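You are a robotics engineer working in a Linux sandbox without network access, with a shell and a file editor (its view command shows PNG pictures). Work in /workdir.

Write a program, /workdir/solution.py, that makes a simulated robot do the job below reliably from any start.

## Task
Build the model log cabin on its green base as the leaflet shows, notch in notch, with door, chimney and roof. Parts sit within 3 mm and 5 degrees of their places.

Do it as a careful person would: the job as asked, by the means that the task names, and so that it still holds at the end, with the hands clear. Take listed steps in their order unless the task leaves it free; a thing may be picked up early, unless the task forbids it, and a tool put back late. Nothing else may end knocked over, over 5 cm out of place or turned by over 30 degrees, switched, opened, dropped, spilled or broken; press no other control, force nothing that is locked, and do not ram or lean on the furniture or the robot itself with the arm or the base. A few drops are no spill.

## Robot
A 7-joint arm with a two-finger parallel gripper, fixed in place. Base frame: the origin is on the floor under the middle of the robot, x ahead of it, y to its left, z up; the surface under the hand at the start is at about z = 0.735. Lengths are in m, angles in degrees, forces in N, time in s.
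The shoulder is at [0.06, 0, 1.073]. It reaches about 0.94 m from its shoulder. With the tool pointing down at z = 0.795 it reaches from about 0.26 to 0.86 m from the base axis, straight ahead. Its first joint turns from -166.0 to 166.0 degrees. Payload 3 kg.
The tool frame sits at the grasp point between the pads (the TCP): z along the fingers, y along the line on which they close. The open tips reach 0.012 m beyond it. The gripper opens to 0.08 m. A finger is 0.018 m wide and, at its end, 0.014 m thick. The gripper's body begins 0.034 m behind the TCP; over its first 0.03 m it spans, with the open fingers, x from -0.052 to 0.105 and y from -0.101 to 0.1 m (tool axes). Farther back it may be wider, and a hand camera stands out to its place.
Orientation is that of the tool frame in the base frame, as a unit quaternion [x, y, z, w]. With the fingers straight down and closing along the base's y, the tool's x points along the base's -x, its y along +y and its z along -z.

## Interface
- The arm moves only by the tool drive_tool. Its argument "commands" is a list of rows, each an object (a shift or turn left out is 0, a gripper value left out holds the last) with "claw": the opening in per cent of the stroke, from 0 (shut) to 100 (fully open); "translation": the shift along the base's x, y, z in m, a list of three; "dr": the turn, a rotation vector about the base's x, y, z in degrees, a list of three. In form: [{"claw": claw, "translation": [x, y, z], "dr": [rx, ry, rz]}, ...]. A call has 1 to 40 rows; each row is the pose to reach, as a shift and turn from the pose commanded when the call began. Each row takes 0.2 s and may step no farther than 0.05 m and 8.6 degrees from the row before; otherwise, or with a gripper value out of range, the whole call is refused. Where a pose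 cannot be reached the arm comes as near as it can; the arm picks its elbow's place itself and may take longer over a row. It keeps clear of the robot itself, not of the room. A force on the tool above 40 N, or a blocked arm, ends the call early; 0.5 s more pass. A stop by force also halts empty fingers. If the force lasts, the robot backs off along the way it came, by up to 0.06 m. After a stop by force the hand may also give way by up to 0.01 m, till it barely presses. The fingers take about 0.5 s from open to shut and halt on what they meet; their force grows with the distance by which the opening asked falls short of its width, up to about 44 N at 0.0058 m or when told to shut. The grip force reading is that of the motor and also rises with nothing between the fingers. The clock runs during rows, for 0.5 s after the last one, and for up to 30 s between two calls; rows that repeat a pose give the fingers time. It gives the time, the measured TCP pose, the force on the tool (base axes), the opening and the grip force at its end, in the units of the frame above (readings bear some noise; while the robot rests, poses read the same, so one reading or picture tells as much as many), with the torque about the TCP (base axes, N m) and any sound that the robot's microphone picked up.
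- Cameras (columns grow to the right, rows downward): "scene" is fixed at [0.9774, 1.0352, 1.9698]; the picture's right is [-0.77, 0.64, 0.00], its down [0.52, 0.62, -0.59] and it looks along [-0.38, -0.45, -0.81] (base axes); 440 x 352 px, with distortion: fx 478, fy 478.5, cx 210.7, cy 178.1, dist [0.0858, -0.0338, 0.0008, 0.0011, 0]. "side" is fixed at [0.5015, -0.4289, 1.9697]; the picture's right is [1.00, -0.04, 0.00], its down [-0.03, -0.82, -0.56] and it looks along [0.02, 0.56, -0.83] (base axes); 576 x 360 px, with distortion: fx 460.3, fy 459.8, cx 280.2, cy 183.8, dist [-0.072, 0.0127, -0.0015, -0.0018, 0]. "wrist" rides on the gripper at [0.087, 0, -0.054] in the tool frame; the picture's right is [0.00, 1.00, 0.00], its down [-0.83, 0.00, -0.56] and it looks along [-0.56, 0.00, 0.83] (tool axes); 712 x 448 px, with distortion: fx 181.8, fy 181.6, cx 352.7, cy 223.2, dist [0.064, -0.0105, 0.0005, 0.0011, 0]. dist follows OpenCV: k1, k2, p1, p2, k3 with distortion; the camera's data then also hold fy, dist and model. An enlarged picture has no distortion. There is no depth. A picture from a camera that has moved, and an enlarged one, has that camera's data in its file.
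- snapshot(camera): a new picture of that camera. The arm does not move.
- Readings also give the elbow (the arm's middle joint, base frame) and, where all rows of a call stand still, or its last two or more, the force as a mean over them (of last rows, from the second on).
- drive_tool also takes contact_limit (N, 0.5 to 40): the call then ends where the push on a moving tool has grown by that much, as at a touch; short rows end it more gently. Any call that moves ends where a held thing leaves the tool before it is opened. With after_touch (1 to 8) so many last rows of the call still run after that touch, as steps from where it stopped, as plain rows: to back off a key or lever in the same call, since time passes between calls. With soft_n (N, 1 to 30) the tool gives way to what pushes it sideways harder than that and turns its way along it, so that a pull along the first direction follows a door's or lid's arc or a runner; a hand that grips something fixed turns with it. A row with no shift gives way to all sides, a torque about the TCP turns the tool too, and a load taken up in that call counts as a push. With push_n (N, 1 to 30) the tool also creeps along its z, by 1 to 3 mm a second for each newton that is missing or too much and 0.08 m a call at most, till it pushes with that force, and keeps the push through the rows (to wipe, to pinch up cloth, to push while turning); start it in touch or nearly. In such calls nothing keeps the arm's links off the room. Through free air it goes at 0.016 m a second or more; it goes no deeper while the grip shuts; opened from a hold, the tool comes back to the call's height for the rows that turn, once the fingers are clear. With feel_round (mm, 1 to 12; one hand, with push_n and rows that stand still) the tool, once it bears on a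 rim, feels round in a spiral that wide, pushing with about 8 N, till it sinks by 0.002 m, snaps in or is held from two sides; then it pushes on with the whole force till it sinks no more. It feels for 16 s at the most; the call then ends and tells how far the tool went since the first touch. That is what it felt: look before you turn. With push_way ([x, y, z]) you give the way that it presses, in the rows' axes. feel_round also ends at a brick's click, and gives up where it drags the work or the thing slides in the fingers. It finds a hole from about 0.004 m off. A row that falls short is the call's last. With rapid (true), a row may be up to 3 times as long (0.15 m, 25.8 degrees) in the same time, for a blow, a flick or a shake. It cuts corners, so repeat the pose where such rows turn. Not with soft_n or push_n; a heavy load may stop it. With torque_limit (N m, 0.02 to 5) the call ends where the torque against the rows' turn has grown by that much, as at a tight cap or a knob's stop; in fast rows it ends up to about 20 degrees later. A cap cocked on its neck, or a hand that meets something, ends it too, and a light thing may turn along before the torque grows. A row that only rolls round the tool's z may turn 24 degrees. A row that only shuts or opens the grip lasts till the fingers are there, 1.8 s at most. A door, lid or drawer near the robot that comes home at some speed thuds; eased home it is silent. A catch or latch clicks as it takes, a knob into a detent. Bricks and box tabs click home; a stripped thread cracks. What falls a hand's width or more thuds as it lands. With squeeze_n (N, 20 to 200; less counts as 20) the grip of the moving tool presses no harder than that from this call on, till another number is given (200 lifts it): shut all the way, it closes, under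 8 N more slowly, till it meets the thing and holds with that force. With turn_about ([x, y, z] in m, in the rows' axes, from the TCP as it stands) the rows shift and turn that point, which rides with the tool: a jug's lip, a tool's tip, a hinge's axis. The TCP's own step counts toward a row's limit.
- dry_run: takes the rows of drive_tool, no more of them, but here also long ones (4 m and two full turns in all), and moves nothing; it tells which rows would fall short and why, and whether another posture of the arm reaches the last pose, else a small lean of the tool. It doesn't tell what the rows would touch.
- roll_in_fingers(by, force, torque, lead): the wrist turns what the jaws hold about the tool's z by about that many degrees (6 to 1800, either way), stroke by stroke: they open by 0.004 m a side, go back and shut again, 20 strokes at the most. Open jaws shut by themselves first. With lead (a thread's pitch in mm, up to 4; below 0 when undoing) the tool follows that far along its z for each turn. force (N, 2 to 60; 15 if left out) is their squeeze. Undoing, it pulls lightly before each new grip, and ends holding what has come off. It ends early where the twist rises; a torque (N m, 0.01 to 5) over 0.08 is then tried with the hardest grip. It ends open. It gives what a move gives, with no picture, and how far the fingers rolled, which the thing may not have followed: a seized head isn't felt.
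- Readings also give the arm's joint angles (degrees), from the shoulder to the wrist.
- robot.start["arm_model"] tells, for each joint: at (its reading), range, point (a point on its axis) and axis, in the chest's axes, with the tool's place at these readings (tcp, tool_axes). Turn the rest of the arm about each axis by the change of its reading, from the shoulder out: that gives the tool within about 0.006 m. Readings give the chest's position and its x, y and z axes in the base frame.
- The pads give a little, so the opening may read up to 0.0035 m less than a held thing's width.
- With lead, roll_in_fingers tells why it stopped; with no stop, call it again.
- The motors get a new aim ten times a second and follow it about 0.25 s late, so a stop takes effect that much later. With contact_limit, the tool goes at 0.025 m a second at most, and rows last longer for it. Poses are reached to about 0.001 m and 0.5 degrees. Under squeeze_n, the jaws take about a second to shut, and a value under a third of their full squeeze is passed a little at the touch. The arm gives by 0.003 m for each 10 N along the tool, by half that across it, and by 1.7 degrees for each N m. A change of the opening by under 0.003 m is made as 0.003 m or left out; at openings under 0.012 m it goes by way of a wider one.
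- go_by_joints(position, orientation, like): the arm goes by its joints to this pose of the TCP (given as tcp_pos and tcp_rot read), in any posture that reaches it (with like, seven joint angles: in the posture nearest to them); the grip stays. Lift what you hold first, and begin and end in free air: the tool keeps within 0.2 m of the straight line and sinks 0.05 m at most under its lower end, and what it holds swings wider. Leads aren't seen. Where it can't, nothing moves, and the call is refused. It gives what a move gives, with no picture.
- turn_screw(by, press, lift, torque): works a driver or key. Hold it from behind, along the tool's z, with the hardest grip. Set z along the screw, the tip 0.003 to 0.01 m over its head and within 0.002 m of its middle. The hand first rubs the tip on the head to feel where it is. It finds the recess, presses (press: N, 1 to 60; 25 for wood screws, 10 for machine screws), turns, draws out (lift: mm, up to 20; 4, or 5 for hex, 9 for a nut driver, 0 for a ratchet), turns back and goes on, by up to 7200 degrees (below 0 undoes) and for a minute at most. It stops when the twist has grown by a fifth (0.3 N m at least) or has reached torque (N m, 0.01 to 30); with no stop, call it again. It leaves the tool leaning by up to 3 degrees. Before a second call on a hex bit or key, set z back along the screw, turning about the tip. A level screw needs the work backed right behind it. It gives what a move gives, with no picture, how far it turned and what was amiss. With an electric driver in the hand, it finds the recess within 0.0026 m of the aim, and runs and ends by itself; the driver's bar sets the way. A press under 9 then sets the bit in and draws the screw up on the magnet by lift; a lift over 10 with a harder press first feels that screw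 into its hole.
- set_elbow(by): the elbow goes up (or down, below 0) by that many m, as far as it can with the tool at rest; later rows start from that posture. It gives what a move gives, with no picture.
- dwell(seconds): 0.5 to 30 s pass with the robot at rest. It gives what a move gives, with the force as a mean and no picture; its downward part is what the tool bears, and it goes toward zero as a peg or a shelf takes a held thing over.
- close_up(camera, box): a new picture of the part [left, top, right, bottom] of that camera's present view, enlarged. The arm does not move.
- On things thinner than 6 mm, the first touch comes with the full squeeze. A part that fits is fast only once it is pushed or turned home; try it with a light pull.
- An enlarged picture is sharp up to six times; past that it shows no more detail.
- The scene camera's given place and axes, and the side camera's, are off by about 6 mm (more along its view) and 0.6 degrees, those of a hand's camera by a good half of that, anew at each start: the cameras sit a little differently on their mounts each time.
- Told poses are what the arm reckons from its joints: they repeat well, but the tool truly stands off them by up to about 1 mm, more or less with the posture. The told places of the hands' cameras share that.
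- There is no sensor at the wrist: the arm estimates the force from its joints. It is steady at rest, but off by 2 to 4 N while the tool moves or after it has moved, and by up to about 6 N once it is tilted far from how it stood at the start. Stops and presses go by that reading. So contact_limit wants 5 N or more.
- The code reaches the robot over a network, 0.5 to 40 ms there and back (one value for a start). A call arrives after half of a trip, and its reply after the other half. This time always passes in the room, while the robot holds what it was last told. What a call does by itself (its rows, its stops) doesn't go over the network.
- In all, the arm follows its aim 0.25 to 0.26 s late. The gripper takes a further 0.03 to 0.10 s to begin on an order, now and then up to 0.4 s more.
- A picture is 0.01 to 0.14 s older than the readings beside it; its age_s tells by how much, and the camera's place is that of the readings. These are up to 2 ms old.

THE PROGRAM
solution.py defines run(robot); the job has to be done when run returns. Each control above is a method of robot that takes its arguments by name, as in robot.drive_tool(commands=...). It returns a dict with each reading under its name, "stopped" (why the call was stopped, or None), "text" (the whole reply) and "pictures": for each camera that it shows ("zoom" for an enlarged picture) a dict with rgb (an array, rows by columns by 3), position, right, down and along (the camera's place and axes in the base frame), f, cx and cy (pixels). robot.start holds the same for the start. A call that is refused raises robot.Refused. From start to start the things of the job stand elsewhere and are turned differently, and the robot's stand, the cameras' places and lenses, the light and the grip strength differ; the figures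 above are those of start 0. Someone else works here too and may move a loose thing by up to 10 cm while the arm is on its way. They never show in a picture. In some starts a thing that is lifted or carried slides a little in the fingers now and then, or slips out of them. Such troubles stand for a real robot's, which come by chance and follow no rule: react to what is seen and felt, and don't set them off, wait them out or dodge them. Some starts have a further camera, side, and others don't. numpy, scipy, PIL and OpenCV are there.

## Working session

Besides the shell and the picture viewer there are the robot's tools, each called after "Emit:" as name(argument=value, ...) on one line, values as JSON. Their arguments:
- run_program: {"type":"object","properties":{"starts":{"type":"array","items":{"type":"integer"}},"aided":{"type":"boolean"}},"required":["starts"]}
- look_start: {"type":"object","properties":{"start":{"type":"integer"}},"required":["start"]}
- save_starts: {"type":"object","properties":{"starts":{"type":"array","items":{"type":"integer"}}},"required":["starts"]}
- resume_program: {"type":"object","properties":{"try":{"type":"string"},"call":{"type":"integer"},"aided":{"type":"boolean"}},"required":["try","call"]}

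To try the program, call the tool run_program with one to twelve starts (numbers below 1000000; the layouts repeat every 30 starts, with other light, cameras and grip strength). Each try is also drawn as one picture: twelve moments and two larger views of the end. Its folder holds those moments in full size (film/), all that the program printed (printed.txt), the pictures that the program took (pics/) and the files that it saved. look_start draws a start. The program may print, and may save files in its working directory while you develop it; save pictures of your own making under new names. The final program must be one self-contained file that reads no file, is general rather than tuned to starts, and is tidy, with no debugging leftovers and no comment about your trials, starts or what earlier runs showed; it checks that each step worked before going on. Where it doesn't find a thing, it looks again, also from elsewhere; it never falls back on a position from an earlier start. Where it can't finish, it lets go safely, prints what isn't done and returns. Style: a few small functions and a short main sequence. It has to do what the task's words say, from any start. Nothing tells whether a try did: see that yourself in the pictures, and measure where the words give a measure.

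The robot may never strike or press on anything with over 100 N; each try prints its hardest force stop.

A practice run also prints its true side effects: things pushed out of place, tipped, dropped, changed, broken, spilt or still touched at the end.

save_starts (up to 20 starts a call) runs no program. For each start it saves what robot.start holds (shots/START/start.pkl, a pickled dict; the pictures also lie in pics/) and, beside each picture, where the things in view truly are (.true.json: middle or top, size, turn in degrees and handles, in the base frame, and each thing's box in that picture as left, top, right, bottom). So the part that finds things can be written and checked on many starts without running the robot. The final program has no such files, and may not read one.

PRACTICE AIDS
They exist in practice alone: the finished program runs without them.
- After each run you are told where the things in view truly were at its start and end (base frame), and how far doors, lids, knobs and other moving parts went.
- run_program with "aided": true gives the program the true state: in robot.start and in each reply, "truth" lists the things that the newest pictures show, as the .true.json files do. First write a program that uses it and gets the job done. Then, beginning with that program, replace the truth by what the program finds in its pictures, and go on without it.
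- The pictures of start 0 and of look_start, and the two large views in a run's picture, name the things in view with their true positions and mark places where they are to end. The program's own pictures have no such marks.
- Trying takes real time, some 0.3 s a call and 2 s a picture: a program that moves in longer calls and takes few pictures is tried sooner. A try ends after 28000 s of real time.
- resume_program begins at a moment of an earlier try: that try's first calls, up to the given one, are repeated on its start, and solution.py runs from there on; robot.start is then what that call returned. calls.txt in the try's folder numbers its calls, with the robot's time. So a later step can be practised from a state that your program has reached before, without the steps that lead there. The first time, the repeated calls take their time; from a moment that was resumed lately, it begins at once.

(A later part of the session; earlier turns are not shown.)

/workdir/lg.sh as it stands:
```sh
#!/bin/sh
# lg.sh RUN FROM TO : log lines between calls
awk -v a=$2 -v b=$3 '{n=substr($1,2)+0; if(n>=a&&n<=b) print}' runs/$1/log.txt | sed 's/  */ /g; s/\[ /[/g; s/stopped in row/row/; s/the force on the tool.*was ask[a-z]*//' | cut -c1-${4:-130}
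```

Emit:
run_program(starts=[200,204,207,208,210,212,213,214,215,216,217,218], aided=true)

```text
start 200: the program ran to its end; ended at 872 s after 579 calls; force stops 0; side effects: none; picture: runs/051_start200/film.png
truly, at the start (base frame, m): model cabin base middle [0.541, 0.418, 0.759], turned -45.0 degrees; long toy log middle [0.176, 0.466, 0.747], turned 127.0 degrees; long toy log middle [0.285, 0.504, 0.756], turned -45.0 degrees; short toy log middle [0.589, 0.13, 0.756], turned -45.0 degrees; short toy log middle [0.624, 0.165, 0.756], turned -45.0 degrees; long toy log middle [0.32, 0.54, 0.756], turned -45.0 degrees; long toy log middle [0.356, 0.575, 0.756], turned -45.0 degrees; short toy log middle [0.66, 0.2, 0.756], turned -45.0 degrees; short toy log middle [0.695, 0.236, 0.756], turned -45.0 degrees; long toy log middle [0.391, 0.61, 0.756], turned -45.0 degrees; long toy log middle [0.426, 0.646, 0.756], turned -45.0 degrees; toy gable middle [0.73, 0.271, 0.775], turned -45.0 degrees; toy roof panel middle [0.104, 0.655, 0.752], turned 139.0 degrees; toy gable middle [0.766, 0.306, 0.775], turned -45.0 degrees; toy roof panel middle [0.761, 0.02, 0.752], turned -16.0 degrees; toy ridge pole middle [0.39, 0.332, 0.752], turned -49.0 degrees
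truly, at the end (base frame, m): model cabin base middle [0.541, 0.418, 0.759], turned -45.0 degrees; long toy log middle [0.499, 0.396, 0.799], turned 135.0 degrees; long toy log middle [0.499, 0.396, 0.774], turned -45.0 degrees; short toy log middle [0.488, 0.471, 0.811], turned -135.0 degrees; short toy log middle [0.488, 0.471, 0.786], turned -135.0 degrees; long toy log middle [0.563, 0.46, 0.774], turned -45.0 degrees; long toy log middle [0.563, 0.46, 0.799], turned -45.0 degrees; short toy log middle [0.574, 0.386, 0.811], turned 45.0 degrees; short toy log middle [0.574, 0.386, 0.786], turned -135.0 degrees; long toy log middle [0.563, 0.46, 0.823], turned -45.0 degrees; long toy log middle [0.499, 0.396, 0.823], turned -45.0 degrees; toy gable middle [0.573, 0.385, 0.855], turned -135.0 degrees; toy roof panel middle [0.498, 0.394, 0.872], turned 135.0 degrees; toy gable middle [0.489, 0.471, 0.855], turned -135.0 degrees; toy roof panel middle [0.563, 0.462, 0.872], turned 135.0 degrees; toy ridge pole middle [0.531, 0.428, 0.883], turned -45.0 degrees
Trying again: the short log slipped out of the fingers
Trying again: the long log slipped out of the fingers
Trying again: the short log slipped out of the fingers
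Trying again: the short log is not where it was
Trying again: the roof panel slipped out of the fingers

start 204: the program ran to its end; ended at 961 s after 598 calls; force stops 0; side effects: none; picture: runs/051_start204/film.png
truly, at the start (base frame, m): model cabin base middle [0.528, 0.013, 0.759], turned -90.0 degrees; long toy log middle [0.358, 0.255, 0.756], turned -90.0 degrees; long toy log middle [0.408, 0.255, 0.756], turned -90.0 degrees; short toy log middle [0.358, -0.225, 0.756], turned -90.0 degrees; short toy log middle [0.408, -0.225, 0.756], turned -90.0 degrees; long toy log middle [0.458, 0.255, 0.756], turned -90.0 degrees; long toy log middle [0.508, 0.255, 0.756], turned -90.0 degrees; short toy log middle [0.458, -0.225, 0.756], turned -90.0 degrees; short toy log middle [0.508, -0.225, 0.756], turned -90.0 degrees; long toy log middle [0.558, 0.255, 0.756], turned -90.0 degrees; long toy log middle [0.661, 0.418, 0.752], turned -123.0 degrees; toy gable middle [0.558, -0.225, 0.775], turned -90.0 degrees; toy roof panel middle [0.429, 0.439, 0.756], turned -41.0 degrees; toy gable middle [0.608, -0.225, 0.775], turned -90.0 degrees; toy roof panel middle [0.353, -0.4, 0.753], turned -135.0 degrees; toy ridge pole middle [0.342, 0.045, 0.752], turned -96.0 degrees
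truly, at the end (base frame, m): model cabin base middle [0.528, 0.014, 0.759], turned -90.0 degrees; long toy log middle [0.573, 0.027, 0.799], turned -90.0 degrees; long toy log middle [0.483, 0.026, 0.774], turned -90.0 degrees; short toy log middle [0.529, 0.088, 0.811], turned 180.0 degrees; short toy log middle [0.528, -0.033, 0.811], turned -180.0 degrees; long toy log middle [0.573, 0.027, 0.774], turned -90.0 degrees; long toy log middle [0.483, 0.027, 0.799], turned -90.0 degrees; short toy log middle [0.528, 0.087, 0.786], turned -180.0 degrees; short toy log middle [0.528, -0.034, 0.786], turned -180.0 degrees; long toy log middle [0.573, 0.027, 0.823], turned -90.0 degrees; long toy log middle [0.483, 0.027, 0.823], turned -90.0 degrees; toy gable middle [0.529, -0.033, 0.855], turned 0.0 degrees; toy roof panel middle [0.576, 0.028, 0.872], turned -90.0 degrees; toy gable middle [0.528, 0.087, 0.855], turned 0.0 degrees; toy roof panel middle [0.481, 0.027, 0.872], turned -90.0 degrees; toy ridge pole middle [0.529, 0.027, 0.883], turned -90.0 degrees
Trying again: the long log slipped out of the fingers
Trying again: the ridge pole slipped out of the fingers
Trying again: the gable is not where it was
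Trying again: the gable does not go down

start 207: the program ran to its end; ended at 655 s after 426 calls; force stops 0; side effects: none; picture: runs/051_start207/film.png
truly, at the start (base frame, m): model cabin base middle [0.505, 0.383, 0.759], turned -45.0 degrees; long toy log middle [0.214, 0.433, 0.756], turned -45.0 degrees; long toy log middle [0.25, 0.469, 0.756], turned -45.0 degrees; short toy log middle [0.554, 0.094, 0.756], turned -45.0 degrees; short toy log middle [0.589, 0.129, 0.756], turned -45.0 degrees; long toy log middle [0.285, 0.504, 0.756], turned -45.0 degrees; long toy log middle [0.32, 0.54, 0.756], turned -45.0 degrees; short toy log middle [0.624, 0.165, 0.756], turned -45.0 degrees; short toy log middle [0.66, 0.2, 0.756], turned -45.0 degrees; long toy log middle [0.356, 0.575, 0.756], turned -45.0 degrees; long toy log middle [0.406, 0.647, 0.747], turned -45.0 degrees; toy gable middle [0.695, 0.235, 0.775], turned -45.0 degrees; toy roof panel middle [0.077, 0.666, 0.747], turned -139.0 degrees; toy gable middle [0.73, 0.271, 0.775], turned -45.0 degrees; toy roof panel middle [0.759, 0.03, 0.756], turned -156.0 degrees; toy ridge pole middle [0.376, 0.267, 0.752], turned -57.0 degrees
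truly, at the end (base frame, m): model cabin base middle [0.505, 0.383, 0.759], turned -45.0 degrees; long toy log middle [0.528, 0.425, 0.799], turned -45.0 degrees; long toy log middle [0.465, 0.361, 0.774], turned -45.0 degrees; short toy log middle [0.454, 0.436, 0.811], turned -135.0 degrees; short toy log middle [0.453, 0.435, 0.786], turned -135.0 degrees; long toy log middle [0.528, 0.424, 0.774], turned -45.0 degrees; long toy log middle [0.464, 0.361, 0.799], turned -45.0 degrees; short toy log middle [0.539, 0.35, 0.811], turned -135.0 degrees; short toy log middle [0.538, 0.35, 0.786], turned -134.0 degrees; long toy log middle [0.528, 0.425, 0.823], turned -45.0 degrees; long toy log middle [0.465, 0.361, 0.823], turned -45.0 degrees; toy gable middle [0.538, 0.35, 0.855], turned -135.0 degrees; toy roof panel middle [0.463, 0.359, 0.872], turned 135.0 degrees; toy gable middle [0.454, 0.435, 0.855], turned -135.0 degrees; toy roof panel middle [0.53, 0.426, 0.872], turned -45.0 degrees; toy ridge pole middle [0.496, 0.393, 0.883], turned -45.0 degrees

start 208: the program ran to its end; ended at 643 s after 422 calls; force stops 0; side effects: none; picture: runs/051_start208/film.png
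truly, at the start (base frame, m): model cabin base middle [0.434, 0.383, 0.759], turned -45.0 degrees; long toy log middle [0.143, 0.433, 0.756], turned -45.0 degrees; long toy log middle [0.179, 0.469, 0.756], turned -45.0 degrees; short toy log middle [0.483, 0.094, 0.756], turned -45.0 degrees; short toy log middle [0.518, 0.13, 0.756], turned -45.0 degrees; long toy log middle [0.214, 0.504, 0.756], turned -45.0 degrees; long toy log middle [0.25, 0.54, 0.756], turned -45.0 degrees; short toy log middle [0.554, 0.165, 0.756], turned -45.0 degrees; short toy log middle [0.589, 0.2, 0.756], turned -45.0 degrees; long toy log middle [0.285, 0.575, 0.756], turned -45.0 degrees; long toy log middle [0.296, 0.624, 0.756], turned -45.0 degrees; toy gable middle [0.624, 0.236, 0.775], turned -45.0 degrees; toy roof panel middle [0.028, 0.608, 0.752], turned -10.0 degrees; toy gable middle [0.66, 0.271, 0.775], turned -45.0 degrees; toy roof panel middle [0.698, 0.044, 0.753], turned 180.0 degrees; toy ridge pole middle [0.275, 0.201, 0.743], turned 134.0 degrees
truly, at the end (base frame, m): model cabin base middle [0.434, 0.383, 0.759], turned -45.0 degrees; long toy log middle [0.457, 0.424, 0.799], turned -45.0 degrees; long toy log middle [0.393, 0.361, 0.774], turned -45.0 degrees; short toy log middle [0.468, 0.35, 0.811], turned -135.0 degrees; short toy log middle [0.468, 0.351, 0.786], turned -135.0 degrees; long toy log middle [0.456, 0.425, 0.774], turned -45.0 degrees; long toy log middle [0.393, 0.361, 0.799], turned -45.0 degrees; short toy log middle [0.382, 0.435, 0.786], turned -135.0 degrees; short toy log middle [0.383, 0.436, 0.811], turned -135.0 degrees; long toy log middle [0.457, 0.425, 0.823], turned -45.0 degrees; long toy log middle [0.394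, 0.361, 0.823], turned -45.0 degrees; toy gable middle [0.468, 0.35, 0.855], turned -135.0 degrees; toy roof panel middle [0.392, 0.359, 0.872], turned -45.0 degrees; toy gable middle [0.383, 0.435, 0.855], turned -135.0 degrees; toy roof panel middle [0.458, 0.426, 0.872], turned -45.0 degrees; toy ridge pole middle [0.424, 0.392, 0.883], turned 135.0 degrees
Trying again: the short log is not where it was

start 210: the program ran to its end; ended at 1923 s after 799 calls; force stops 0; side effects: none; picture: runs/051_start210/film.png
truly, at the start (base frame, m): model cabin base middle [0.541, 0.418, 0.759], turned -45.0 degrees; long toy log middle [0.25, 0.469, 0.756], turned -45.0 degrees; long toy log middle [0.285, 0.504, 0.756], turned -45.0 degrees; short toy log middle [0.589, 0.13, 0.756], turned -45.0 degrees; short toy log middle [0.624, 0.165, 0.756], turned -45.0 degrees; long toy log middle [0.32, 0.54, 0.756], turned -45.0 degrees; long toy log middle [0.356, 0.575, 0.756], turned -45.0 degrees; short toy log middle [0.66, 0.2, 0.756], turned -45.0 degrees; short toy log middle [0.695, 0.236, 0.756], turned -45.0 degrees; long toy log middle [0.391, 0.61, 0.756], turned -45.0 degrees; long toy log middle [0.348, 0.802, 0.752], turned -80.0 degrees; toy gable middle [0.73, 0.271, 0.775], turned -45.0 degrees; toy roof panel middle [0.177, 0.723, 0.752], turned 125.0 degrees; toy gable middle [0.766, 0.306, 0.775], turned -45.0 degrees; toy roof panel middle [0.725, 0.05, 0.756], turned -128.0 degrees; toy ridge pole middle [0.426, 0.306, 0.752], turned -45.0 degrees
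truly, at the end (base frame, m): model cabin base middle [0.541, 0.418, 0.759], turned -45.0 degrees; long toy log middle [0.563, 0.46, 0.799], turned -45.0 degrees; long toy log middle [0.499, 0.396, 0.774], turned -45.0 degrees; short toy log middle [0.489, 0.471, 0.811], turned -135.0 degrees; short toy log middle [0.489, 0.471, 0.787], turned -135.0 degrees; long toy log middle [0.563, 0.46, 0.774], turned -45.0 degrees; long toy log middle [0.499, 0.396, 0.799], turned -45.0 degrees; short toy log middle [0.573, 0.386, 0.811], turned -135.0 degrees; short toy log middle [0.574, 0.386, 0.787], turned -135.0 degrees; long toy log middle [0.563, 0.461, 0.823], turned -45.0 degrees; long toy log middle [0.403, 0.824, 0.747], turned -24.0 degrees; toy gable middle [0.73, 0.271, 0.776], turned -45.0 degrees; toy roof panel middle [0.177, 0.723, 0.752], turned 125.0 degrees; toy gable middle [0.766, 0.306, 0.776], turned -45.0 degrees; toy roof panel middle [0.725, 0.05, 0.756], turned -128.0 degrees; toy ridge pole middle [0.293, 0.538, 0.752], turned -45.0 degrees
Trying again: the short log slipped out of the fingers
Trying again: the long log is not where it was
Trying again: the ridge pole is not where it was
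Trying again: no long log can be gripped
Trying again: no long log can be gripped
Trying again: no long log can be gripped
Trying again: no long log can be gripped
Trying again: no long log can be gripped
Trying again: no long log can be gripped
Trying again: no long log can be gripped
Trying again: no long log can be gripped
Trying again: the door is not where it was
Trying again: no long log can be gripped
Trying again: no long log can be gripped
Not done: the long log could not be seated, so the steps from there on are left

start 212: the program ran to its end; ended at 636 s after 421 calls; force stops 0; side effects: none; picture: runs/051_start212/film.png
truly, at the start (base frame, m): model cabin base middle [0.429, 0.462, 0.759], turned -46.0 degrees; long toy log middle [0.139, 0.519, 0.756], turned -46.0 degrees; long toy log middle [0.175, 0.553, 0.756], turned -46.0 degrees; short toy log middle [0.472, 0.173, 0.756], turned -46.0 degrees; short toy log middle [0.508, 0.207, 0.756], turned -46.0 degrees; long toy log middle [0.211, 0.588, 0.756], turned -46.0 degrees; long toy log middle [0.247, 0.623, 0.756], turned -46.0 degrees; short toy log middle [0.566, 0.211, 0.756], turned 135.0 degrees; short toy log middle [0.58, 0.277, 0.756], turned -46.0 degrees; long toy log middle [0.269, 0.682, 0.756], turned -42.0 degrees; long toy log middle [0.24, 0.798, 0.756], turned 138.0 degrees; toy gable middle [0.616, 0.311, 0.775], turned -46.0 degrees; toy roof panel middle [-0.005, 0.678, 0.752], turned 15.0 degrees; toy gable middle [0.652, 0.346, 0.775], turned -46.0 degrees; toy roof panel middle [0.601, 0.046, 0.752], turned -58.0 degrees; toy ridge pole middle [0.322, 0.334, 0.752], turned 133.0 degrees
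truly, at the end (base frame, m): model cabin base middle [0.429, 0.462, 0.759], turned -46.0 degrees; long toy log middle [0.453, 0.503, 0.799], turned -46.0 degrees; long toy log middle [0.387, 0.441, 0.774], turned -46.0 degrees; short toy log middle [0.378, 0.516, 0.811], turned -136.0 degrees; short toy log middle [0.461, 0.429, 0.811], turned -136.0 degrees; long toy log middle [0.452, 0.503, 0.774], turned -46.0 degrees; long toy log middle [0.387, 0.441, 0.799], turned -46.0 degrees; short toy log middle [0.378, 0.516, 0.786], turned 44.0 degrees; short toy log middle [0.462, 0.429, 0.786], turned -136.0 degrees; long toy log middle [0.452, 0.503, 0.823], turned -46.0 degrees; long toy log middle [0.387, 0.441, 0.823], turned 134.0 degrees; toy gable middle [0.461, 0.429, 0.855], turned -136.0 degrees; toy roof panel middle [0.454, 0.505, 0.872], turned -46.0 degrees; toy gable middle [0.378, 0.516, 0.855], turned -136.0 degrees; toy roof panel middle [0.386, 0.439, 0.872], turned -46.0 degrees; toy ridge pole middle [0.42, 0.473, 0.883], turned 134.0 degrees

start 213: the program ran to its end; ended at 1050 s after 604 calls; force stops 0; side effects: none; picture: runs/051_start213/film.png
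truly, at the start (base frame, m): model cabin base middle [0.528, 0.063, 0.759], turned -90.0 degrees; long toy log middle [0.358, 0.305, 0.756], turned -90.0 degrees; long toy log middle [0.408, 0.305, 0.756], turned -90.0 degrees; short toy log middle [0.358, -0.175, 0.756], turned -90.0 degrees; short toy log middle [0.408, -0.175, 0.756], turned -90.0 degrees; long toy log middle [0.458, 0.305, 0.756], turned -90.0 degrees; long toy log middle [0.508, 0.305, 0.756], turned -90.0 degrees; short toy log middle [0.458, -0.175, 0.756], turned -90.0 degrees; short toy log middle [0.508, -0.175, 0.756], turned -90.0 degrees; long toy log middle [0.558, 0.305, 0.756], turned -90.0 degrees; long toy log middle [0.608, 0.305, 0.756], turned -90.0 degrees; toy gable middle [0.558, -0.175, 0.775], turned -90.0 degrees; toy roof panel middle [0.374, 0.511, 0.752], turned 83.0 degrees; toy gable middle [0.608, -0.175, 0.775], turned -90.0 degrees; toy roof panel middle [0.426, -0.379, 0.753], turned 25.0 degrees; toy ridge pole middle [0.345, 0.097, 0.752], turned -139.0 degrees
truly, at the end (base frame, m): model cabin base middle [0.528, 0.063, 0.759], turned -90.0 degrees; long toy log middle [0.573, 0.077, 0.799], turned -90.0 degrees; long toy log middle [0.483, 0.077, 0.774], turned -90.0 degrees; short toy log middle [0.528, 0.137, 0.811], turned 180.0 degrees; short toy log middle [0.529, 0.137, 0.786], turned -180.0 degrees; long toy log middle [0.573, 0.076, 0.774], turned -90.0 degrees; long toy log middle [0.483, 0.077, 0.799], turned -90.0 degrees; short toy log middle [0.528, 0.017, 0.811], turned 180.0 degrees; short toy log middle [0.528, 0.017, 0.786], turned -180.0 degrees; long toy log middle [0.573, 0.077, 0.823], turned -90.0 degrees; long toy log middle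 [0.483, 0.077, 0.823], turned -90.0 degrees; toy gable middle [0.528, 0.017, 0.855], turned 180.0 degrees; toy roof panel middle [0.481, 0.077, 0.872], turned 90.0 degrees; toy gable middle [0.529, 0.137, 0.855], turned 180.0 degrees; toy roof panel middle [0.576, 0.078, 0.872], turned 89.0 degrees; toy ridge pole middle [0.528, 0.077, 0.883], turned -90.0 degrees
Trying again: the ridge pole is not where it was let go
Trying again: a ridge pole has moved
Trying again: the ridge pole slipped out of the fingers
Trying again: no ridge pole can be gripped

start 214: the program ran to its end; ended at 879 s after 538 calls; force stops 0; side effects: none; picture: runs/051_start214/film.png
truly, at the start (base frame, m): model cabin base middle [0.541, 0.418, 0.759], turned -45.0 degrees; long toy log middle [0.25, 0.469, 0.756], turned -45.0 degrees; long toy log middle [0.285, 0.504, 0.756], turned -45.0 degrees; short toy log middle [0.589, 0.129, 0.756], turned -45.0 degrees; short toy log middle [0.624, 0.165, 0.756], turned -45.0 degrees; long toy log middle [0.32, 0.54, 0.756], turned -45.0 degrees; long toy log middle [0.356, 0.575, 0.756], turned -45.0 degrees; short toy log middle [0.66, 0.2, 0.756], turned -45.0 degrees; short toy log middle [0.695, 0.235, 0.756], turned -45.0 degrees; long toy log middle [0.391, 0.61, 0.756], turned -45.0 degrees; long toy log middle [0.411, 0.749, 0.751], turned 165.0 degrees; toy gable middle [0.73, 0.271, 0.775], turned -45.0 degrees; toy roof panel middle [0.118, 0.674, 0.752], turned 110.0 degrees; toy gable middle [0.766, 0.306, 0.775], turned -45.0 degrees; toy roof panel middle [0.806, 0.077, 0.752], turned -50.0 degrees; toy ridge pole middle [0.366, 0.26, 0.743], turned -40.0 degrees
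truly, at the end (base frame, m): model cabin base middle [0.541, 0.418, 0.759], turned -45.0 degrees; long toy log middle [0.563, 0.46, 0.774], turned -45.0 degrees; long toy log middle [0.5, 0.396, 0.774], turned -45.0 degrees; short toy log middle [0.489, 0.471, 0.811], turned -135.0 degrees; short toy log middle [0.488, 0.471, 0.786], turned -135.0 degrees; long toy log middle [0.5, 0.395, 0.823], turned -45.0 degrees; long toy log middle [0.563, 0.46, 0.799], turned -45.0 degrees; short toy log middle [0.574, 0.386, 0.811], turned -135.0 degrees; short toy log middle [0.574, 0.386, 0.786], turned -135.0 degrees; long toy log middle [0.5, 0.396, 0.799], turned -45.0 degrees; long toy log middle [0.563, 0.46, 0.823], turned 135.0 degrees; toy gable middle [0.574, 0.385, 0.855], turned -135.0 degrees; toy roof panel middle [0.499, 0.394, 0.872], turned 135.0 degrees; toy gable middle [0.489, 0.47, 0.855], turned -135.0 degrees; toy roof panel middle [0.565, 0.461, 0.872], turned -45.0 degrees; toy ridge pole middle [0.531, 0.428, 0.883], turned -45.0 degrees
Trying again: the long log slipped out of the fingers
Trying again: the short log slipped out of the fingers

start 215: the program ran to its end; ended at 686 s after 465 calls; force stops 0; side effects: none; picture: runs/051_start215/film.png
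truly, at the start (base frame, m): model cabin base middle [0.399, 0.489, 0.759], turned -45.0 degrees; long toy log middle [0.108, 0.54, 0.756], turned -45.0 degrees; long toy log middle [0.144, 0.575, 0.756], turned -45.0 degrees; short toy log middle [0.448, 0.2, 0.756], turned -45.0 degrees; short toy log middle [0.483, 0.235, 0.756], turned -45.0 degrees; long toy log middle [0.179, 0.61, 0.756], turned -45.0 degrees; long toy log middle [0.214, 0.646, 0.756], turned -45.0 degrees; short toy log middle [0.518, 0.271, 0.756], turned -45.0 degrees; short toy log middle [0.554, 0.306, 0.756], turned -45.0 degrees; long toy log middle [0.25, 0.681, 0.756], turned -45.0 degrees; long toy log middle [0.294, 0.828, 0.751], turned -173.0 degrees; toy gable middle [0.589, 0.342, 0.775], turned -45.0 degrees; toy roof panel middle [0.017, 0.751, 0.753], turned -125.0 degrees; toy gable middle [0.624, 0.377, 0.775], turned -45.0 degrees; toy roof panel middle [0.667, 0.142, 0.752], turned 98.0 degrees; toy ridge pole middle [0.211, 0.364, 0.743], turned -37.0 degrees
truly, at the end (base frame, m): model cabin base middle [0.399, 0.489, 0.759], turned -45.0 degrees; long toy log middle [0.422, 0.531, 0.799], turned -45.0 degrees; long toy log middle [0.357, 0.467, 0.774], turned -45.0 degrees; short toy log middle [0.347, 0.542, 0.811], turned -135.0 degrees; short toy log middle [0.347, 0.542, 0.786], turned -135.0 degrees; long toy log middle [0.422, 0.53, 0.774], turned -45.0 degrees; long toy log middle [0.358, 0.467, 0.799], turned -45.0 degrees; short toy log middle [0.433, 0.456, 0.811], turned -135.0 degrees; short toy log middle [0.432, 0.457, 0.786], turned -135.0 degrees; long toy log middle [0.423, 0.531, 0.823], turned -45.0 degrees; long toy log middle [0.358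, 0.467, 0.823], turned 135.0 degrees; toy gable middle [0.433, 0.457, 0.855], turned -135.0 degrees; toy roof panel middle [0.357, 0.466, 0.872], turned 135.0 degrees; toy gable middle [0.349, 0.542, 0.855], turned -135.0 degrees; toy roof panel middle [0.424, 0.533, 0.872], turned 135.0 degrees; toy ridge pole middle [0.391, 0.5, 0.883], turned -46.0 degrees

start 216: the program ran to its end; ended at 661 s after 430 calls; force stops 0; side effects: none; picture: runs/051_start216/film.png
truly, at the start (base frame, m): model cabin base middle [0.47, 0.418, 0.759], turned -45.0 degrees; long toy log middle [0.169, 0.4, 0.747], turned 134.0 degrees; long toy log middle [0.214, 0.504, 0.756], turned -45.0 degrees; short toy log middle [0.518, 0.129, 0.756], turned -45.0 degrees; short toy log middle [0.554, 0.165, 0.756], turned -45.0 degrees; long toy log middle [0.25, 0.54, 0.756], turned -45.0 degrees; long toy log middle [0.285, 0.575, 0.756], turned -45.0 degrees; short toy log middle [0.589, 0.2, 0.756], turned -45.0 degrees; short toy log middle [0.624, 0.235, 0.756], turned -45.0 degrees; long toy log middle [0.32, 0.61, 0.756], turned -45.0 degrees; long toy log middle [0.363, 0.728, 0.752], turned 83.0 degrees; toy gable middle [0.66, 0.271, 0.775], turned -45.0 degrees; toy roof panel middle [0.094, 0.719, 0.752], turned -175.0 degrees; toy gable middle [0.695, 0.306, 0.775], turned -45.0 degrees; toy roof panel middle [0.711, 0.04, 0.752], turned -91.0 degrees; toy ridge pole middle [0.291, 0.351, 0.752], turned -39.0 degrees
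truly, at the end (base frame, m): model cabin base middle [0.47, 0.418, 0.759], turned -45.0 degrees; long toy log middle [0.428, 0.396, 0.799], turned 135.0 degrees; long toy log middle [0.428, 0.396, 0.774], turned -45.0 degrees; short toy log middle [0.418, 0.47, 0.811], turned -135.0 degrees; short toy log middle [0.503, 0.386, 0.811], turned -135.0 degrees; long toy log middle [0.492, 0.46, 0.774], turned -45.0 degrees; long toy log middle [0.493, 0.46, 0.799], turned -45.0 degrees; short toy log middle [0.418, 0.471, 0.786], turned -135.0 degrees; short toy log middle [0.503, 0.385, 0.786], turned -135.0 degrees; long toy log middle [0.492, 0.46, 0.823], turned -45.0 degrees; long toy log middle [0.428, 0.397, 0.823], turned 135.0 degrees; toy gable middle [0.503, 0.386, 0.855], turned -135.0 degrees; toy roof panel middle [0.494, 0.462, 0.872], turned 135.0 degrees; toy gable middle [0.419, 0.471, 0.855], turned -135.0 degrees; toy roof panel middle [0.427, 0.395, 0.872], turned -45.0 degrees; toy ridge pole middle [0.461, 0.428, 0.883], turned -45.0 degrees

start 217: the program ran to its end; ended at 653 s after 424 calls; force stops 0; side effects: none; picture: runs/051_start217/film.png
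truly, at the start (base frame, m): model cabin base middle [0.367, 0.447, 0.759], turned -45.0 degrees; long toy log middle [-0.038, 0.775, 0.747], turned 53.0 degrees; long toy log middle [0.111, 0.533, 0.756], turned -45.0 degrees; short toy log middle [0.416, 0.159, 0.756], turned -45.0 degrees; short toy log middle [0.451, 0.194, 0.756], turned -45.0 degrees; long toy log middle [0.146, 0.568, 0.756], turned -45.0 degrees; long toy log middle [0.182, 0.604, 0.756], turned -45.0 degrees; short toy log middle [0.486, 0.229, 0.756], turned -45.0 degrees; short toy log middle [0.522, 0.265, 0.756], turned -45.0 degrees; long toy log middle [0.217, 0.639, 0.756], turned -45.0 degrees; long toy log middle [0.261, 0.772, 0.752], turned 3.0 degrees; toy gable middle [0.557, 0.3, 0.775], turned -45.0 degrees; toy roof panel middle [0.022, 0.659, 0.756], turned 45.0 degrees; toy gable middle [0.592, 0.336, 0.775], turned -45.0 degrees; toy roof panel middle [0.544, 0.066, 0.756], turned -117.0 degrees; toy ridge pole middle [0.253, 0.335, 0.752], turned -45.0 degrees
truly, at the end (base frame, m): model cabin base middle [0.367, 0.447, 0.759], turned -45.0 degrees; long toy log middle [0.39, 0.489, 0.774], turned 135.0 degrees; long toy log middle [0.39, 0.489, 0.799], turned -45.0 degrees; short toy log middle [0.315, 0.5, 0.811], turned -135.0 degrees; short toy log middle [0.315, 0.5, 0.786], turned -135.0 degrees; long toy log middle [0.325, 0.425, 0.774], turned -45.0 degrees; long toy log middle [0.326, 0.426, 0.799], turned -45.0 degrees; short toy log middle [0.4, 0.415, 0.811], turned -135.0 degrees; short toy log middle [0.4, 0.415, 0.786], turned -135.0 degrees; long toy log middle [0.389, 0.489, 0.823], turned -45.0 degrees; long toy log middle [0.326, 0.426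, 0.823], turned -45.0 degrees; toy gable middle [0.4, 0.415, 0.855], turned -135.0 degrees; toy roof panel middle [0.391, 0.491, 0.872], turned -45.0 degrees; toy gable middle [0.315, 0.5, 0.855], turned -135.0 degrees; toy roof panel middle [0.324, 0.424, 0.872], turned -45.0 degrees; toy ridge pole middle [0.358, 0.457, 0.883], turned -45.0 degrees
Trying again: the arm does not keep to its way

start 218: the program ran to its end; ended at 641 s after 422 calls; force stops 0; side effects: none; picture: runs/051_start218/film.png
truly, at the start (base frame, m): model cabin base middle [0.404, 0.41, 0.759], turned -45.0 degrees; long toy log middle [0.113, 0.46, 0.756], turned -45.0 degrees; long toy log middle [0.148, 0.496, 0.756], turned -45.0 degrees; short toy log middle [0.452, 0.121, 0.756], turned -45.0 degrees; short toy log middle [0.488, 0.156, 0.756], turned -45.0 degrees; long toy log middle [0.184, 0.531, 0.756], turned -45.0 degrees; long toy log middle [0.143, 0.669, 0.756], turned 148.0 degrees; short toy log middle [0.523, 0.192, 0.756], turned -45.0 degrees; short toy log middle [0.558, 0.227, 0.756], turned -45.0 degrees; long toy log middle [0.28, 0.785, 0.747], turned 119.0 degrees; long toy log middle [0.29, 0.637, 0.756], turned -45.0 degrees; toy gable middle [0.594, 0.263, 0.775], turned -45.0 degrees; toy roof panel middle [0.01, 0.619, 0.756], turned -136.0 degrees; toy gable middle [0.629, 0.298, 0.775], turned -45.0 degrees; toy roof panel middle [0.62, 0.055, 0.756], turned 11.0 degrees; toy ridge pole middle [0.234, 0.307, 0.752], turned 111.0 degrees
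truly, at the end (base frame, m): model cabin base middle [0.404, 0.41, 0.759], turned -45.0 degrees; long toy log middle [0.427, 0.451, 0.799], turned -45.0 degrees; long toy log middle [0.363, 0.388, 0.774], turned -45.0 degrees; short toy log middle [0.352, 0.463, 0.811], turned -135.0 degrees; short toy log middle [0.436, 0.378, 0.811], turned -135.0 degrees; long toy log middle [0.427, 0.451, 0.774], turned -45.0 degrees; long toy log middle [0.362, 0.388, 0.799], turned 135.0 degrees; short toy log middle [0.352, 0.462, 0.786], turned -135.0 degrees; short toy log middle [0.437, 0.377, 0.786], turned -135.0 degrees; long toy log middle [0.362, 0.388, 0.823], turned -45.0 degrees; long toy log middle [0.426, 0.452, 0.823], turned -45.0 degrees; toy gable middle [0.437, 0.377, 0.855], turned -135.0 degrees; toy roof panel middle [0.361, 0.386, 0.872], turned 135.0 degrees; toy gable middle [0.352, 0.462, 0.855], turned -135.0 degrees; toy roof panel middle [0.427, 0.453, 0.872], turned 135.0 degrees; toy ridge pole middle [0.395, 0.42, 0.883], turned 135.0 degrees
Trying again: the long log is not where it was
```

```bash
cd /workdir; grep -n "Trying\|  !" runs/051_start210/log.txt | head -12 | cut -c1-150; ./lg.sh 051_start210 0 60 110 | grep "long log" | head -8;  ./lg.sh 051_start210 270 420 120 | grep -v "shows\|down\|load\|base" | head -30
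```

```text
104:c238   ! drive_tool stopped in row 5: the held thing left the tool; the commanded pose is  [-1.5, -0.5, -0.4] 0.0207 []
105:c238 Trying again: the short log slipped out of the fingers
147:c320 Trying again: the long log is not where it was
152:c352 Trying again: the ridge pole is not where it was
164:c413 Trying again: no long log can be gripped
169:c447 Trying again: no long log can be gripped
174:c460 Trying again: no long log can be gripped
179:c473 Trying again: no long log can be gripped
184:c486 Trying again: no long log can be gripped
189:c499 Trying again: no long log can be gripped
194:c554 Trying again: no long log can be gripped
199:c626 Trying again: no long log can be gripped
c271 seated short log 0.62 [59.8 -0.5 49.9 -1.7 -0.3 -90. ] [0.6 -0.2 0.8 -1.7 -0.3 -0. ] pic79
c276 sight short log 0.69 [252.3 -169.7 -6.6 0.7 0. -0. ] pic80
c277 take short log 0.35 [252.3 -169.7 -2.6 -179.3 0. -0. ] [-0. 0. 4. 180. 0. 0.] 
c294 seated short log 0.64 [-59.9 0.3 49.7 1.8 -0.3 -90.1] [-0.1 0.2 0.6 1.8 -0.3 -0.1] pic84
c298 sight long log 0.72 [-227.5 30.4 -6.6 0.5 0. -0. ] pic85
c299 take long log 0.36 [-227.5 30.4 -2.6 -179.5 0. -0. ] [-0. 0. 4. 180. 0. 0.] 
c315 seated long log 0.66 [-0.7 45.9 61.6 -0.7 -0.2 -0.2] [-0.9 0.4 0.2 -0.7 -0.2 -0. ] pic90
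c320 sight long log 0.05 [-396.7 139.3 -16.8 -5.4 2.9 144. ] pic91
c320 Trying again: the long log is not where it was
c352 sight ridge pole 0.35 [4. 41. 74.8 2. 2.8 179.5] pic103
c352 Trying again: the ridge pole is not where it was
c396 sight door 0.81 [-380.3 52.3 -18.5 0.2 0. 0.1] pic118
c396 take door 0.98 [-380.2 52.1 33.5 180. 0.2 -89.9] [-0. -0. 52. 180. 0. -90.] 
c413 seated door 0.81 [254.5 -76. -18.7 0.6 0. 0.3] [0.8 -0.9 -0.7 0.6 0. 0.3] pic121
c413 Trying again: no long log can be gripped
```

```bash
cd /workdir && grep "^c[0-9]*     " runs/051_start210/log.txt | sed 's/  */ /g' | cut -c1-70 | grep "long\|ridge"; cat ov.py | head -20; python ov.py 051_start210 91 92 93 raw
```

```text
c84 ridge pole 0.55 [ 12.2 -160.6 -10.1 -11.2 -0.1 -0.1]
c84 long log 0.65 [-227.9 -170.4 -5.2 1.8 -1.4 -0.5]
c84 long log 0.64 [-227.8 -119.6 -5.8 3. -0.7 -0.2]
c84 long log 0.62 [-227.7 -69.8 -5.9 3.9 -0.6 -0.2]
c84 long log 0.67 [-228.1 -20. -5.6 2.7 -1. -0.2]
c84 long log 0.63 [-228. 29.8 -5.4 3.2 -1.1 -0.4]
c84 long log 0.53 [-393. 134.7 -8.9 -8.9 3.9 144.4]
# ov.py RUN picN... : overlay logged fits
exec(open('lib.py').read())
run=sys.argv[1]; s=int(run.split('start')[1]); L=pickle.load(open(f'runs/{run}/log.pkl','rb')); files=sorted(glob.glob(f'runs/{run}/pics/*zoom.png'),key=lambda p:(len(p),p))
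if not glob.glob(f'runs/{run}/pics/000*') or len(files)>0 and int(os.path.basename(files[0])[:3])>20: files=files[int(os.environ.get('OFF',0)):]
ims=[]
for n in map(int,[a for a in sys.argv[2:] if a.isdigit()]):
    p=load(files[n]); v=View(p); v.rgb=p['rgb']; items=[]
    for tag,k,T,m,VT in L:
        if m==n: v.T=VT; items.append((globals()[k],T))
    im=draw(v,items if 'raw' not in sys.argv else [],1); cv2.putText(im,str(n),(5,20),0,.7,(255,255,255),2); ims.append(im)
W=1500; k=1 if len(ims)==1 else 2 if len(ims)<5 else 3; w=W//k
ims=[cv2.resize(i,None,fx=min(w/i.shape[1],w*.8/i.shape[0]),fy=min(w/i.shape[1],w*.8/i.shape[0]),interpolation=cv2.INTER_AREA) for i in ims]
h=max(i.shape[0] for i in ims); out=np.zeros((h*-(-len(ims)//k),W,3),np.uint8)
for n,i in enumerate(ims): out[n//k*h:n//k*h+i.shape[0],n%k*w:n%k*w+i.shape[1]]=i
cv2.imwrite('tmp/ov.png',out)
```

View /workdir/tmp/ov.png

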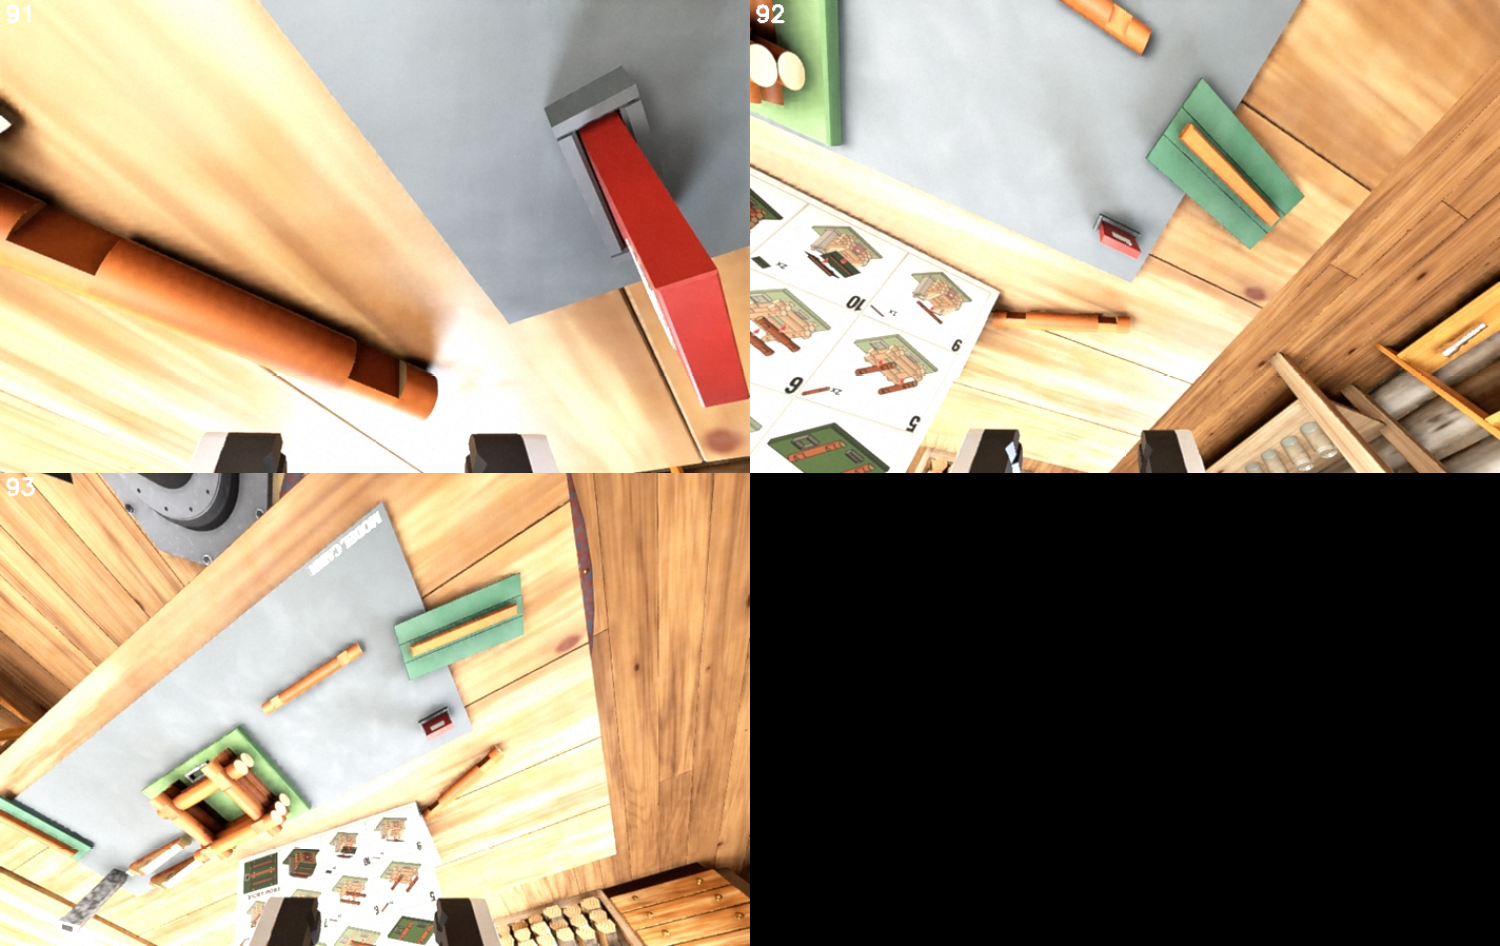

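```bash
cd /workdir && grep -n "Trying" runs/051_start204/log.txt runs/051_start213/log.txt runs/051_start217/log.txt | cut -d: -f1,3- | sed 's|runs/051_start||; s|/log.txt||' | cut -c1-80; ./lg.sh 051_start204 395 520 120 | grep -v "base\|shows" | head -40
```

```text
204:c38 Trying again: the long log slipped out of the fingers
204:c159 Trying again: the ridge pole slipped out of the fingers
204:c352 Trying again: the gable is not where it was
204:c402 Trying again: the gable does not go down
213:c183 Trying again: the ridge pole is not where it was let go
213:c301 Trying again: a ridge pole has moved
213:c450 Trying again: the ridge pole slipped out of the fingers
213:c496 Trying again: no ridge pole can be gripped
217:c191 Trying again: the arm does not keep to its way
c397 load gable 0.38 [-241.8 -8.7 101.8 -161.9 -88.1 -49.9] [6.6 0.6 4.5 0.6 -1.5 0.8] pic101
c400 load gable 0.44 [-249.2 -48.5 89.9 29.1 -89.6 151.8] [-1. -0.4 0.7 -0.1 0.4 -0.7] pic102
c402 ! drive_tool row 1:  [-1.0, -1.6, -0.1] 0.0137 []
c402 down gable 0 [-247.9 -46.9 85.5 -14.5 -89.7 -165.5] [0.7 -0.6 -20.6 0.1 0.3 -0.1] 
c402 down gable 0 [-247.9 -46.9 85.5 -14.5 -89.7 -165.5] [0.7 -0.6 -20.6 0.1 0.3 -0.1] 
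c402 Trying again: the gable does not go down
c407 ! drive_tool row 6:  [-1.7, -0.4, -1.5] 0.0137 []
c449 sight gable 0.8 [-241. -8.7 64.5 -154.9 89.8 174.1] pic115
c449 take gable 3.74 [-214.8 -24.3 114.4 179.8 60.2 -31.2] [-50. 0. 30.3 180. -30. 0. ] 
c454 load gable 0.7 [-240.8 -9. 104.1 166.8 89.9 135.2] [0.1 -0.3 -0.4 0.5 0.2 0.1] pic116
c459 load gable 0.7 [60. 0.2 99. -0.3 -0.2 -90.2] [-1.3 0.2 0.3 -0.2 0.1 -0.2] pic117
c462 down gable 0 [60.2 1.5 74.2 -0.2 -0.1 -89.8] [-0.6 0.4 -0.4 -0. 0.1 -0.3] 
c462 down gable 0 [60.2 1.5 74.2 -0.2 -0.1 -89.8] [-0.6 0.4 -0.4 -0. 0.1 -0.3] 
c465 seated gable 0.72 [60.2 1.5 72.8 -0. 0. -89.8] [-0.7 -0.3 -1.2 -0. 0. 0.3] pic118
c470 sight gable 0.73 [252.2 60. -6.4 96.1 0.3 -2.5] pic119
c472 sight gable 0.72 [251.2 60.3 -6.1 96.2 0.3 -2.4] pic120
c472 take gable 5.19 [328.9 52.2 1. -173.8 0.3 -2.4] [78. 8. 3.9 90. 0. 0. ] 
c477 load gable 0.63 [252.9 0.7 33.1 95.3 -0.3 -2.3] [1.5 0.2 0.5 -0.9 0.6 -0.3] pic121
c482 load gable 0.66 [253.4 -68. 88.3 -103.9 -89.8 13.7] [-0.6 -0.7 -0.8 -0.2 0.1 -0.1] pic122
c485 down gable 0 [252.5 -68. 66.1 -88.9 -89.7 -0.8] [1.1 -0. -0. 0.3 0.3 -0. ] 
c485 down gable 0 [252.5 -68. 66.1 -88.9 -89.7 -0.8] [1.1 -0. -0. 0.3 0.3 -0. ] 
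c488 seated gable 0.76 [252.9 -67.8 63.1 102.5 -89.8 168.2] [-1.9 0. 0.1 0.7 -0. -0.2] pic123
c494 sight gable 0.73 [252.1 -66.4 64.4 114.8 -89.7 155.9] pic124
c494 take gable 2.75 [251.6 -32. 66.3 -179.5 -60.1 -89.7] [2. 0. 34.5 180. 30. 0. ] 
c499 load gable 0.64 [251.9 -66.3 104. 108.3 -89.8 162.3] [-0.4 -0.4 -0.3 0. 0. -0. ] pic125
c504 load gable 0.66 [-59.4 2.1 97.4 0.4 -0.3 89.9] [0.8 0.6 0.3 0. 0.3 0. ] pic126
c507 down gable 0 [-60.1 1.3 74.9 -0.2 -0.2 89.8] [-0.5 -0.6 -1.3 -0.1 0.2 0.3] 
c507 down gable 0 [-60.1 1.3 74.9 -0.2 -0.2 89.8] [-0.5 -0.6 -1.3 -0.1 0.2 0.3] 
c510 seated gable 0.7 [-60.4 1.9 72.9 0.2 -0.9 89.5] [1.3 0.7 -0.5 0.2 -0.9 -0.6] pic127
c515 sight ridge pole 0.68 [-235.2 -137.2 -10.2 -94.4 0.2 -0.4] pic128
c518 sight ridge pole 0.63 [-234.9 -137.2 -10.3 -96.5 0.2 -0.4] pic129
c519 take ridge pole 1.55 [-234.8 -137. -2.3 178.5 0.2 -0.4] [-0. -8. -0.7 -85. 0. -0. ] 
```

```bash
cd /workdir && grep "ridge" runs/051_start213/log.txt | sed 's/  */ /g; s/\[ /[/g' | cut -c1-125 | head -40
```

```text
c34 ridge pole 0.56 [-19.9 -182.7 -9.9 2.9 -0.8 131.1]
c167 sight ridge pole 0.69 [-19.9 -183.3 -10.1 4. 0.2 131.1] pic48
c167 take ridge pole 2.86 [-44.5 -154.3 -2.3 176. -0.2 -48.9] [38. 0. 8. 180. 0. 180.] 
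c172 load ridge pole 0.55 [-19.7 -183.2 30.4 -7.5 -0.1 130.9] [-0.4 1.4 -0.4 11.7 -0.5 0.2] pic49
c177 load ridge pole 0.58 [-229.6 -95.5 15.5 -12.3 0.3 89.6] [0.1 -0.2 0.1 -2.7 0.1 -0.1] pic50
c180 down ridge pole 0 [-229.6 -95.7 -9.4 -14.9 0. 89.9] [0.1 0.1 -0.7 -0.1 0. 0. ] 
c180 down ridge pole 0 [-229.6 -95.7 -9.4 -14.9 0. 89.9] [0.1 0.1 -0.7 -0.1 0. 0. ] 
c183 seated ridge pole 0.22 [-214.3 -90.6 -35.6 -76.2 -30.2 89.4] [5. -8. -28.6 -59. -28.9 -9.1] pic51
c183 Trying again: the ridge pole is not where it was let go
c282 shows ridge pole 0.23 [-210.9 -43.7 -6.4 -0.1 2.4 90.2] pic80
c301 shows ridge pole 0.1 [-210.9 -43.7 -6.4 -0.1 2.4 90.2] pic85
c301 Trying again: a ridge pole has moved
c420 sight ridge pole 0.65 [-211. -95.6 -10.1 -127.3 0.2 -90. ] pic112
c422 sight ridge pole 0.64 [-211.3 -95.7 -9.5 -119.6 -0. -90. ] pic113
c424 sight ridge pole 0.66 [-211.5 -95.7 -9.5 -127.2 -0.1 -89.9] pic114
c426 sight ridge pole 0.66 [-211.3 -95.8 -9.8 -127.7 0. -89.9] pic115
c426 take ridge pole 1.52 [-211.7 -95.8 -1.8 -177.7 0. -89.9] [-0. -6.1 -5.1 -50. 0. -0. ] 
c431 load ridge pole 0.62 [-211.2 -77.6 30. -113.3 0.3 -89.9] [0. 1.9 0. 14.8 -0. 0.1] pic116
c436 load ridge pole 0.56 [0.2 0.9 147.4 -169.8 0.1 0.1] [0.7 -1.5 -0.3 -5. 0.2 0.1] pic117
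c439 down ridge pole 0 [-0. 1.3 122.3 -165.4 0.2 -0.4] [-0.1 0.4 -0.7 -0.4 -0.1 -0.1] 
c439 down ridge pole 0 [-0. 1.3 122.3 -165.4 0.2 -0.4] [-0.1 0.4 -0.7 -0.4 -0.1 -0.1] 
c442 seated ridge pole 0.46 [-0.9 -1. 118.6 177.7 1.2 -2.3] [-0.6 2.8 2.6 -17.3 -0.7 2.2] pic118
c446 sight ridge pole 0.64 [-0.2 0.3 121.3 178.5 -0.2 -0.5] pic119
c446 take ridge pole 0.33 [-0.2 0.4 125.3 178.5 -0.2 -0.5] [0. 0. -4. 0. 0. 0.] 
c450 Trying again: the ridge pole slipped out of the fingers
c496 Trying again: no ridge pole can be gripped
c539 sight ridge pole 0.65 [-0.9 -0.5 124.7 -1.9 -0.2 -0.5] pic150
c541 sight ridge pole 0.64 [-1. 0.3 124.7 -1.3 -0.3 -0.4] pic151
c541 take ridge pole 0.67 [-1. 0.4 128.7 178.7 -0.3 -0.4] [-0. 0. 4. 180. 0. 0.] 
c546 load ridge pole 0.58 [-0.3 0.1 164.2 2.3 -0. -0.5] [0.5 0.5 0. 3.8 0. -0.2] pic152
c548 load ridge pole 0.53 [-0.1 -0.9 146.1 -1.1 -0. -0. ] [-0.1 -0.5 -0.2 -1.1 0.2 0. ] pic153
c551 down ridge pole 0 [-0.2 0. 123.2 -0.2 -0.5 -0.1] [-0.2 0.2 -2.3 -0.2 0.5 0. ] 
c554 down ridge pole 0 [0. 0.4 121.4 -0.2 0.5 -0.1] [0.1 -0.3 -0.5 -0.2 -0.5 -0. ] 
c554 down ridge pole 0 [0. 0.4 121.4 -0.2 0.5 -0.1] [0.1 -0.3 -0.5 -0.2 -0.5 -0. ] 
c557 seated ridge pole 0.61 [-0.4 0.4 121.1 2.4 -0.1 -0.1] [-0.4 0.2 0.1 2.4 -0.1 -0. ] pic154
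c603 shows ridge pole 0.24 [-0.5 -0.2 120.2 0. 0. -0. ] pic162
```

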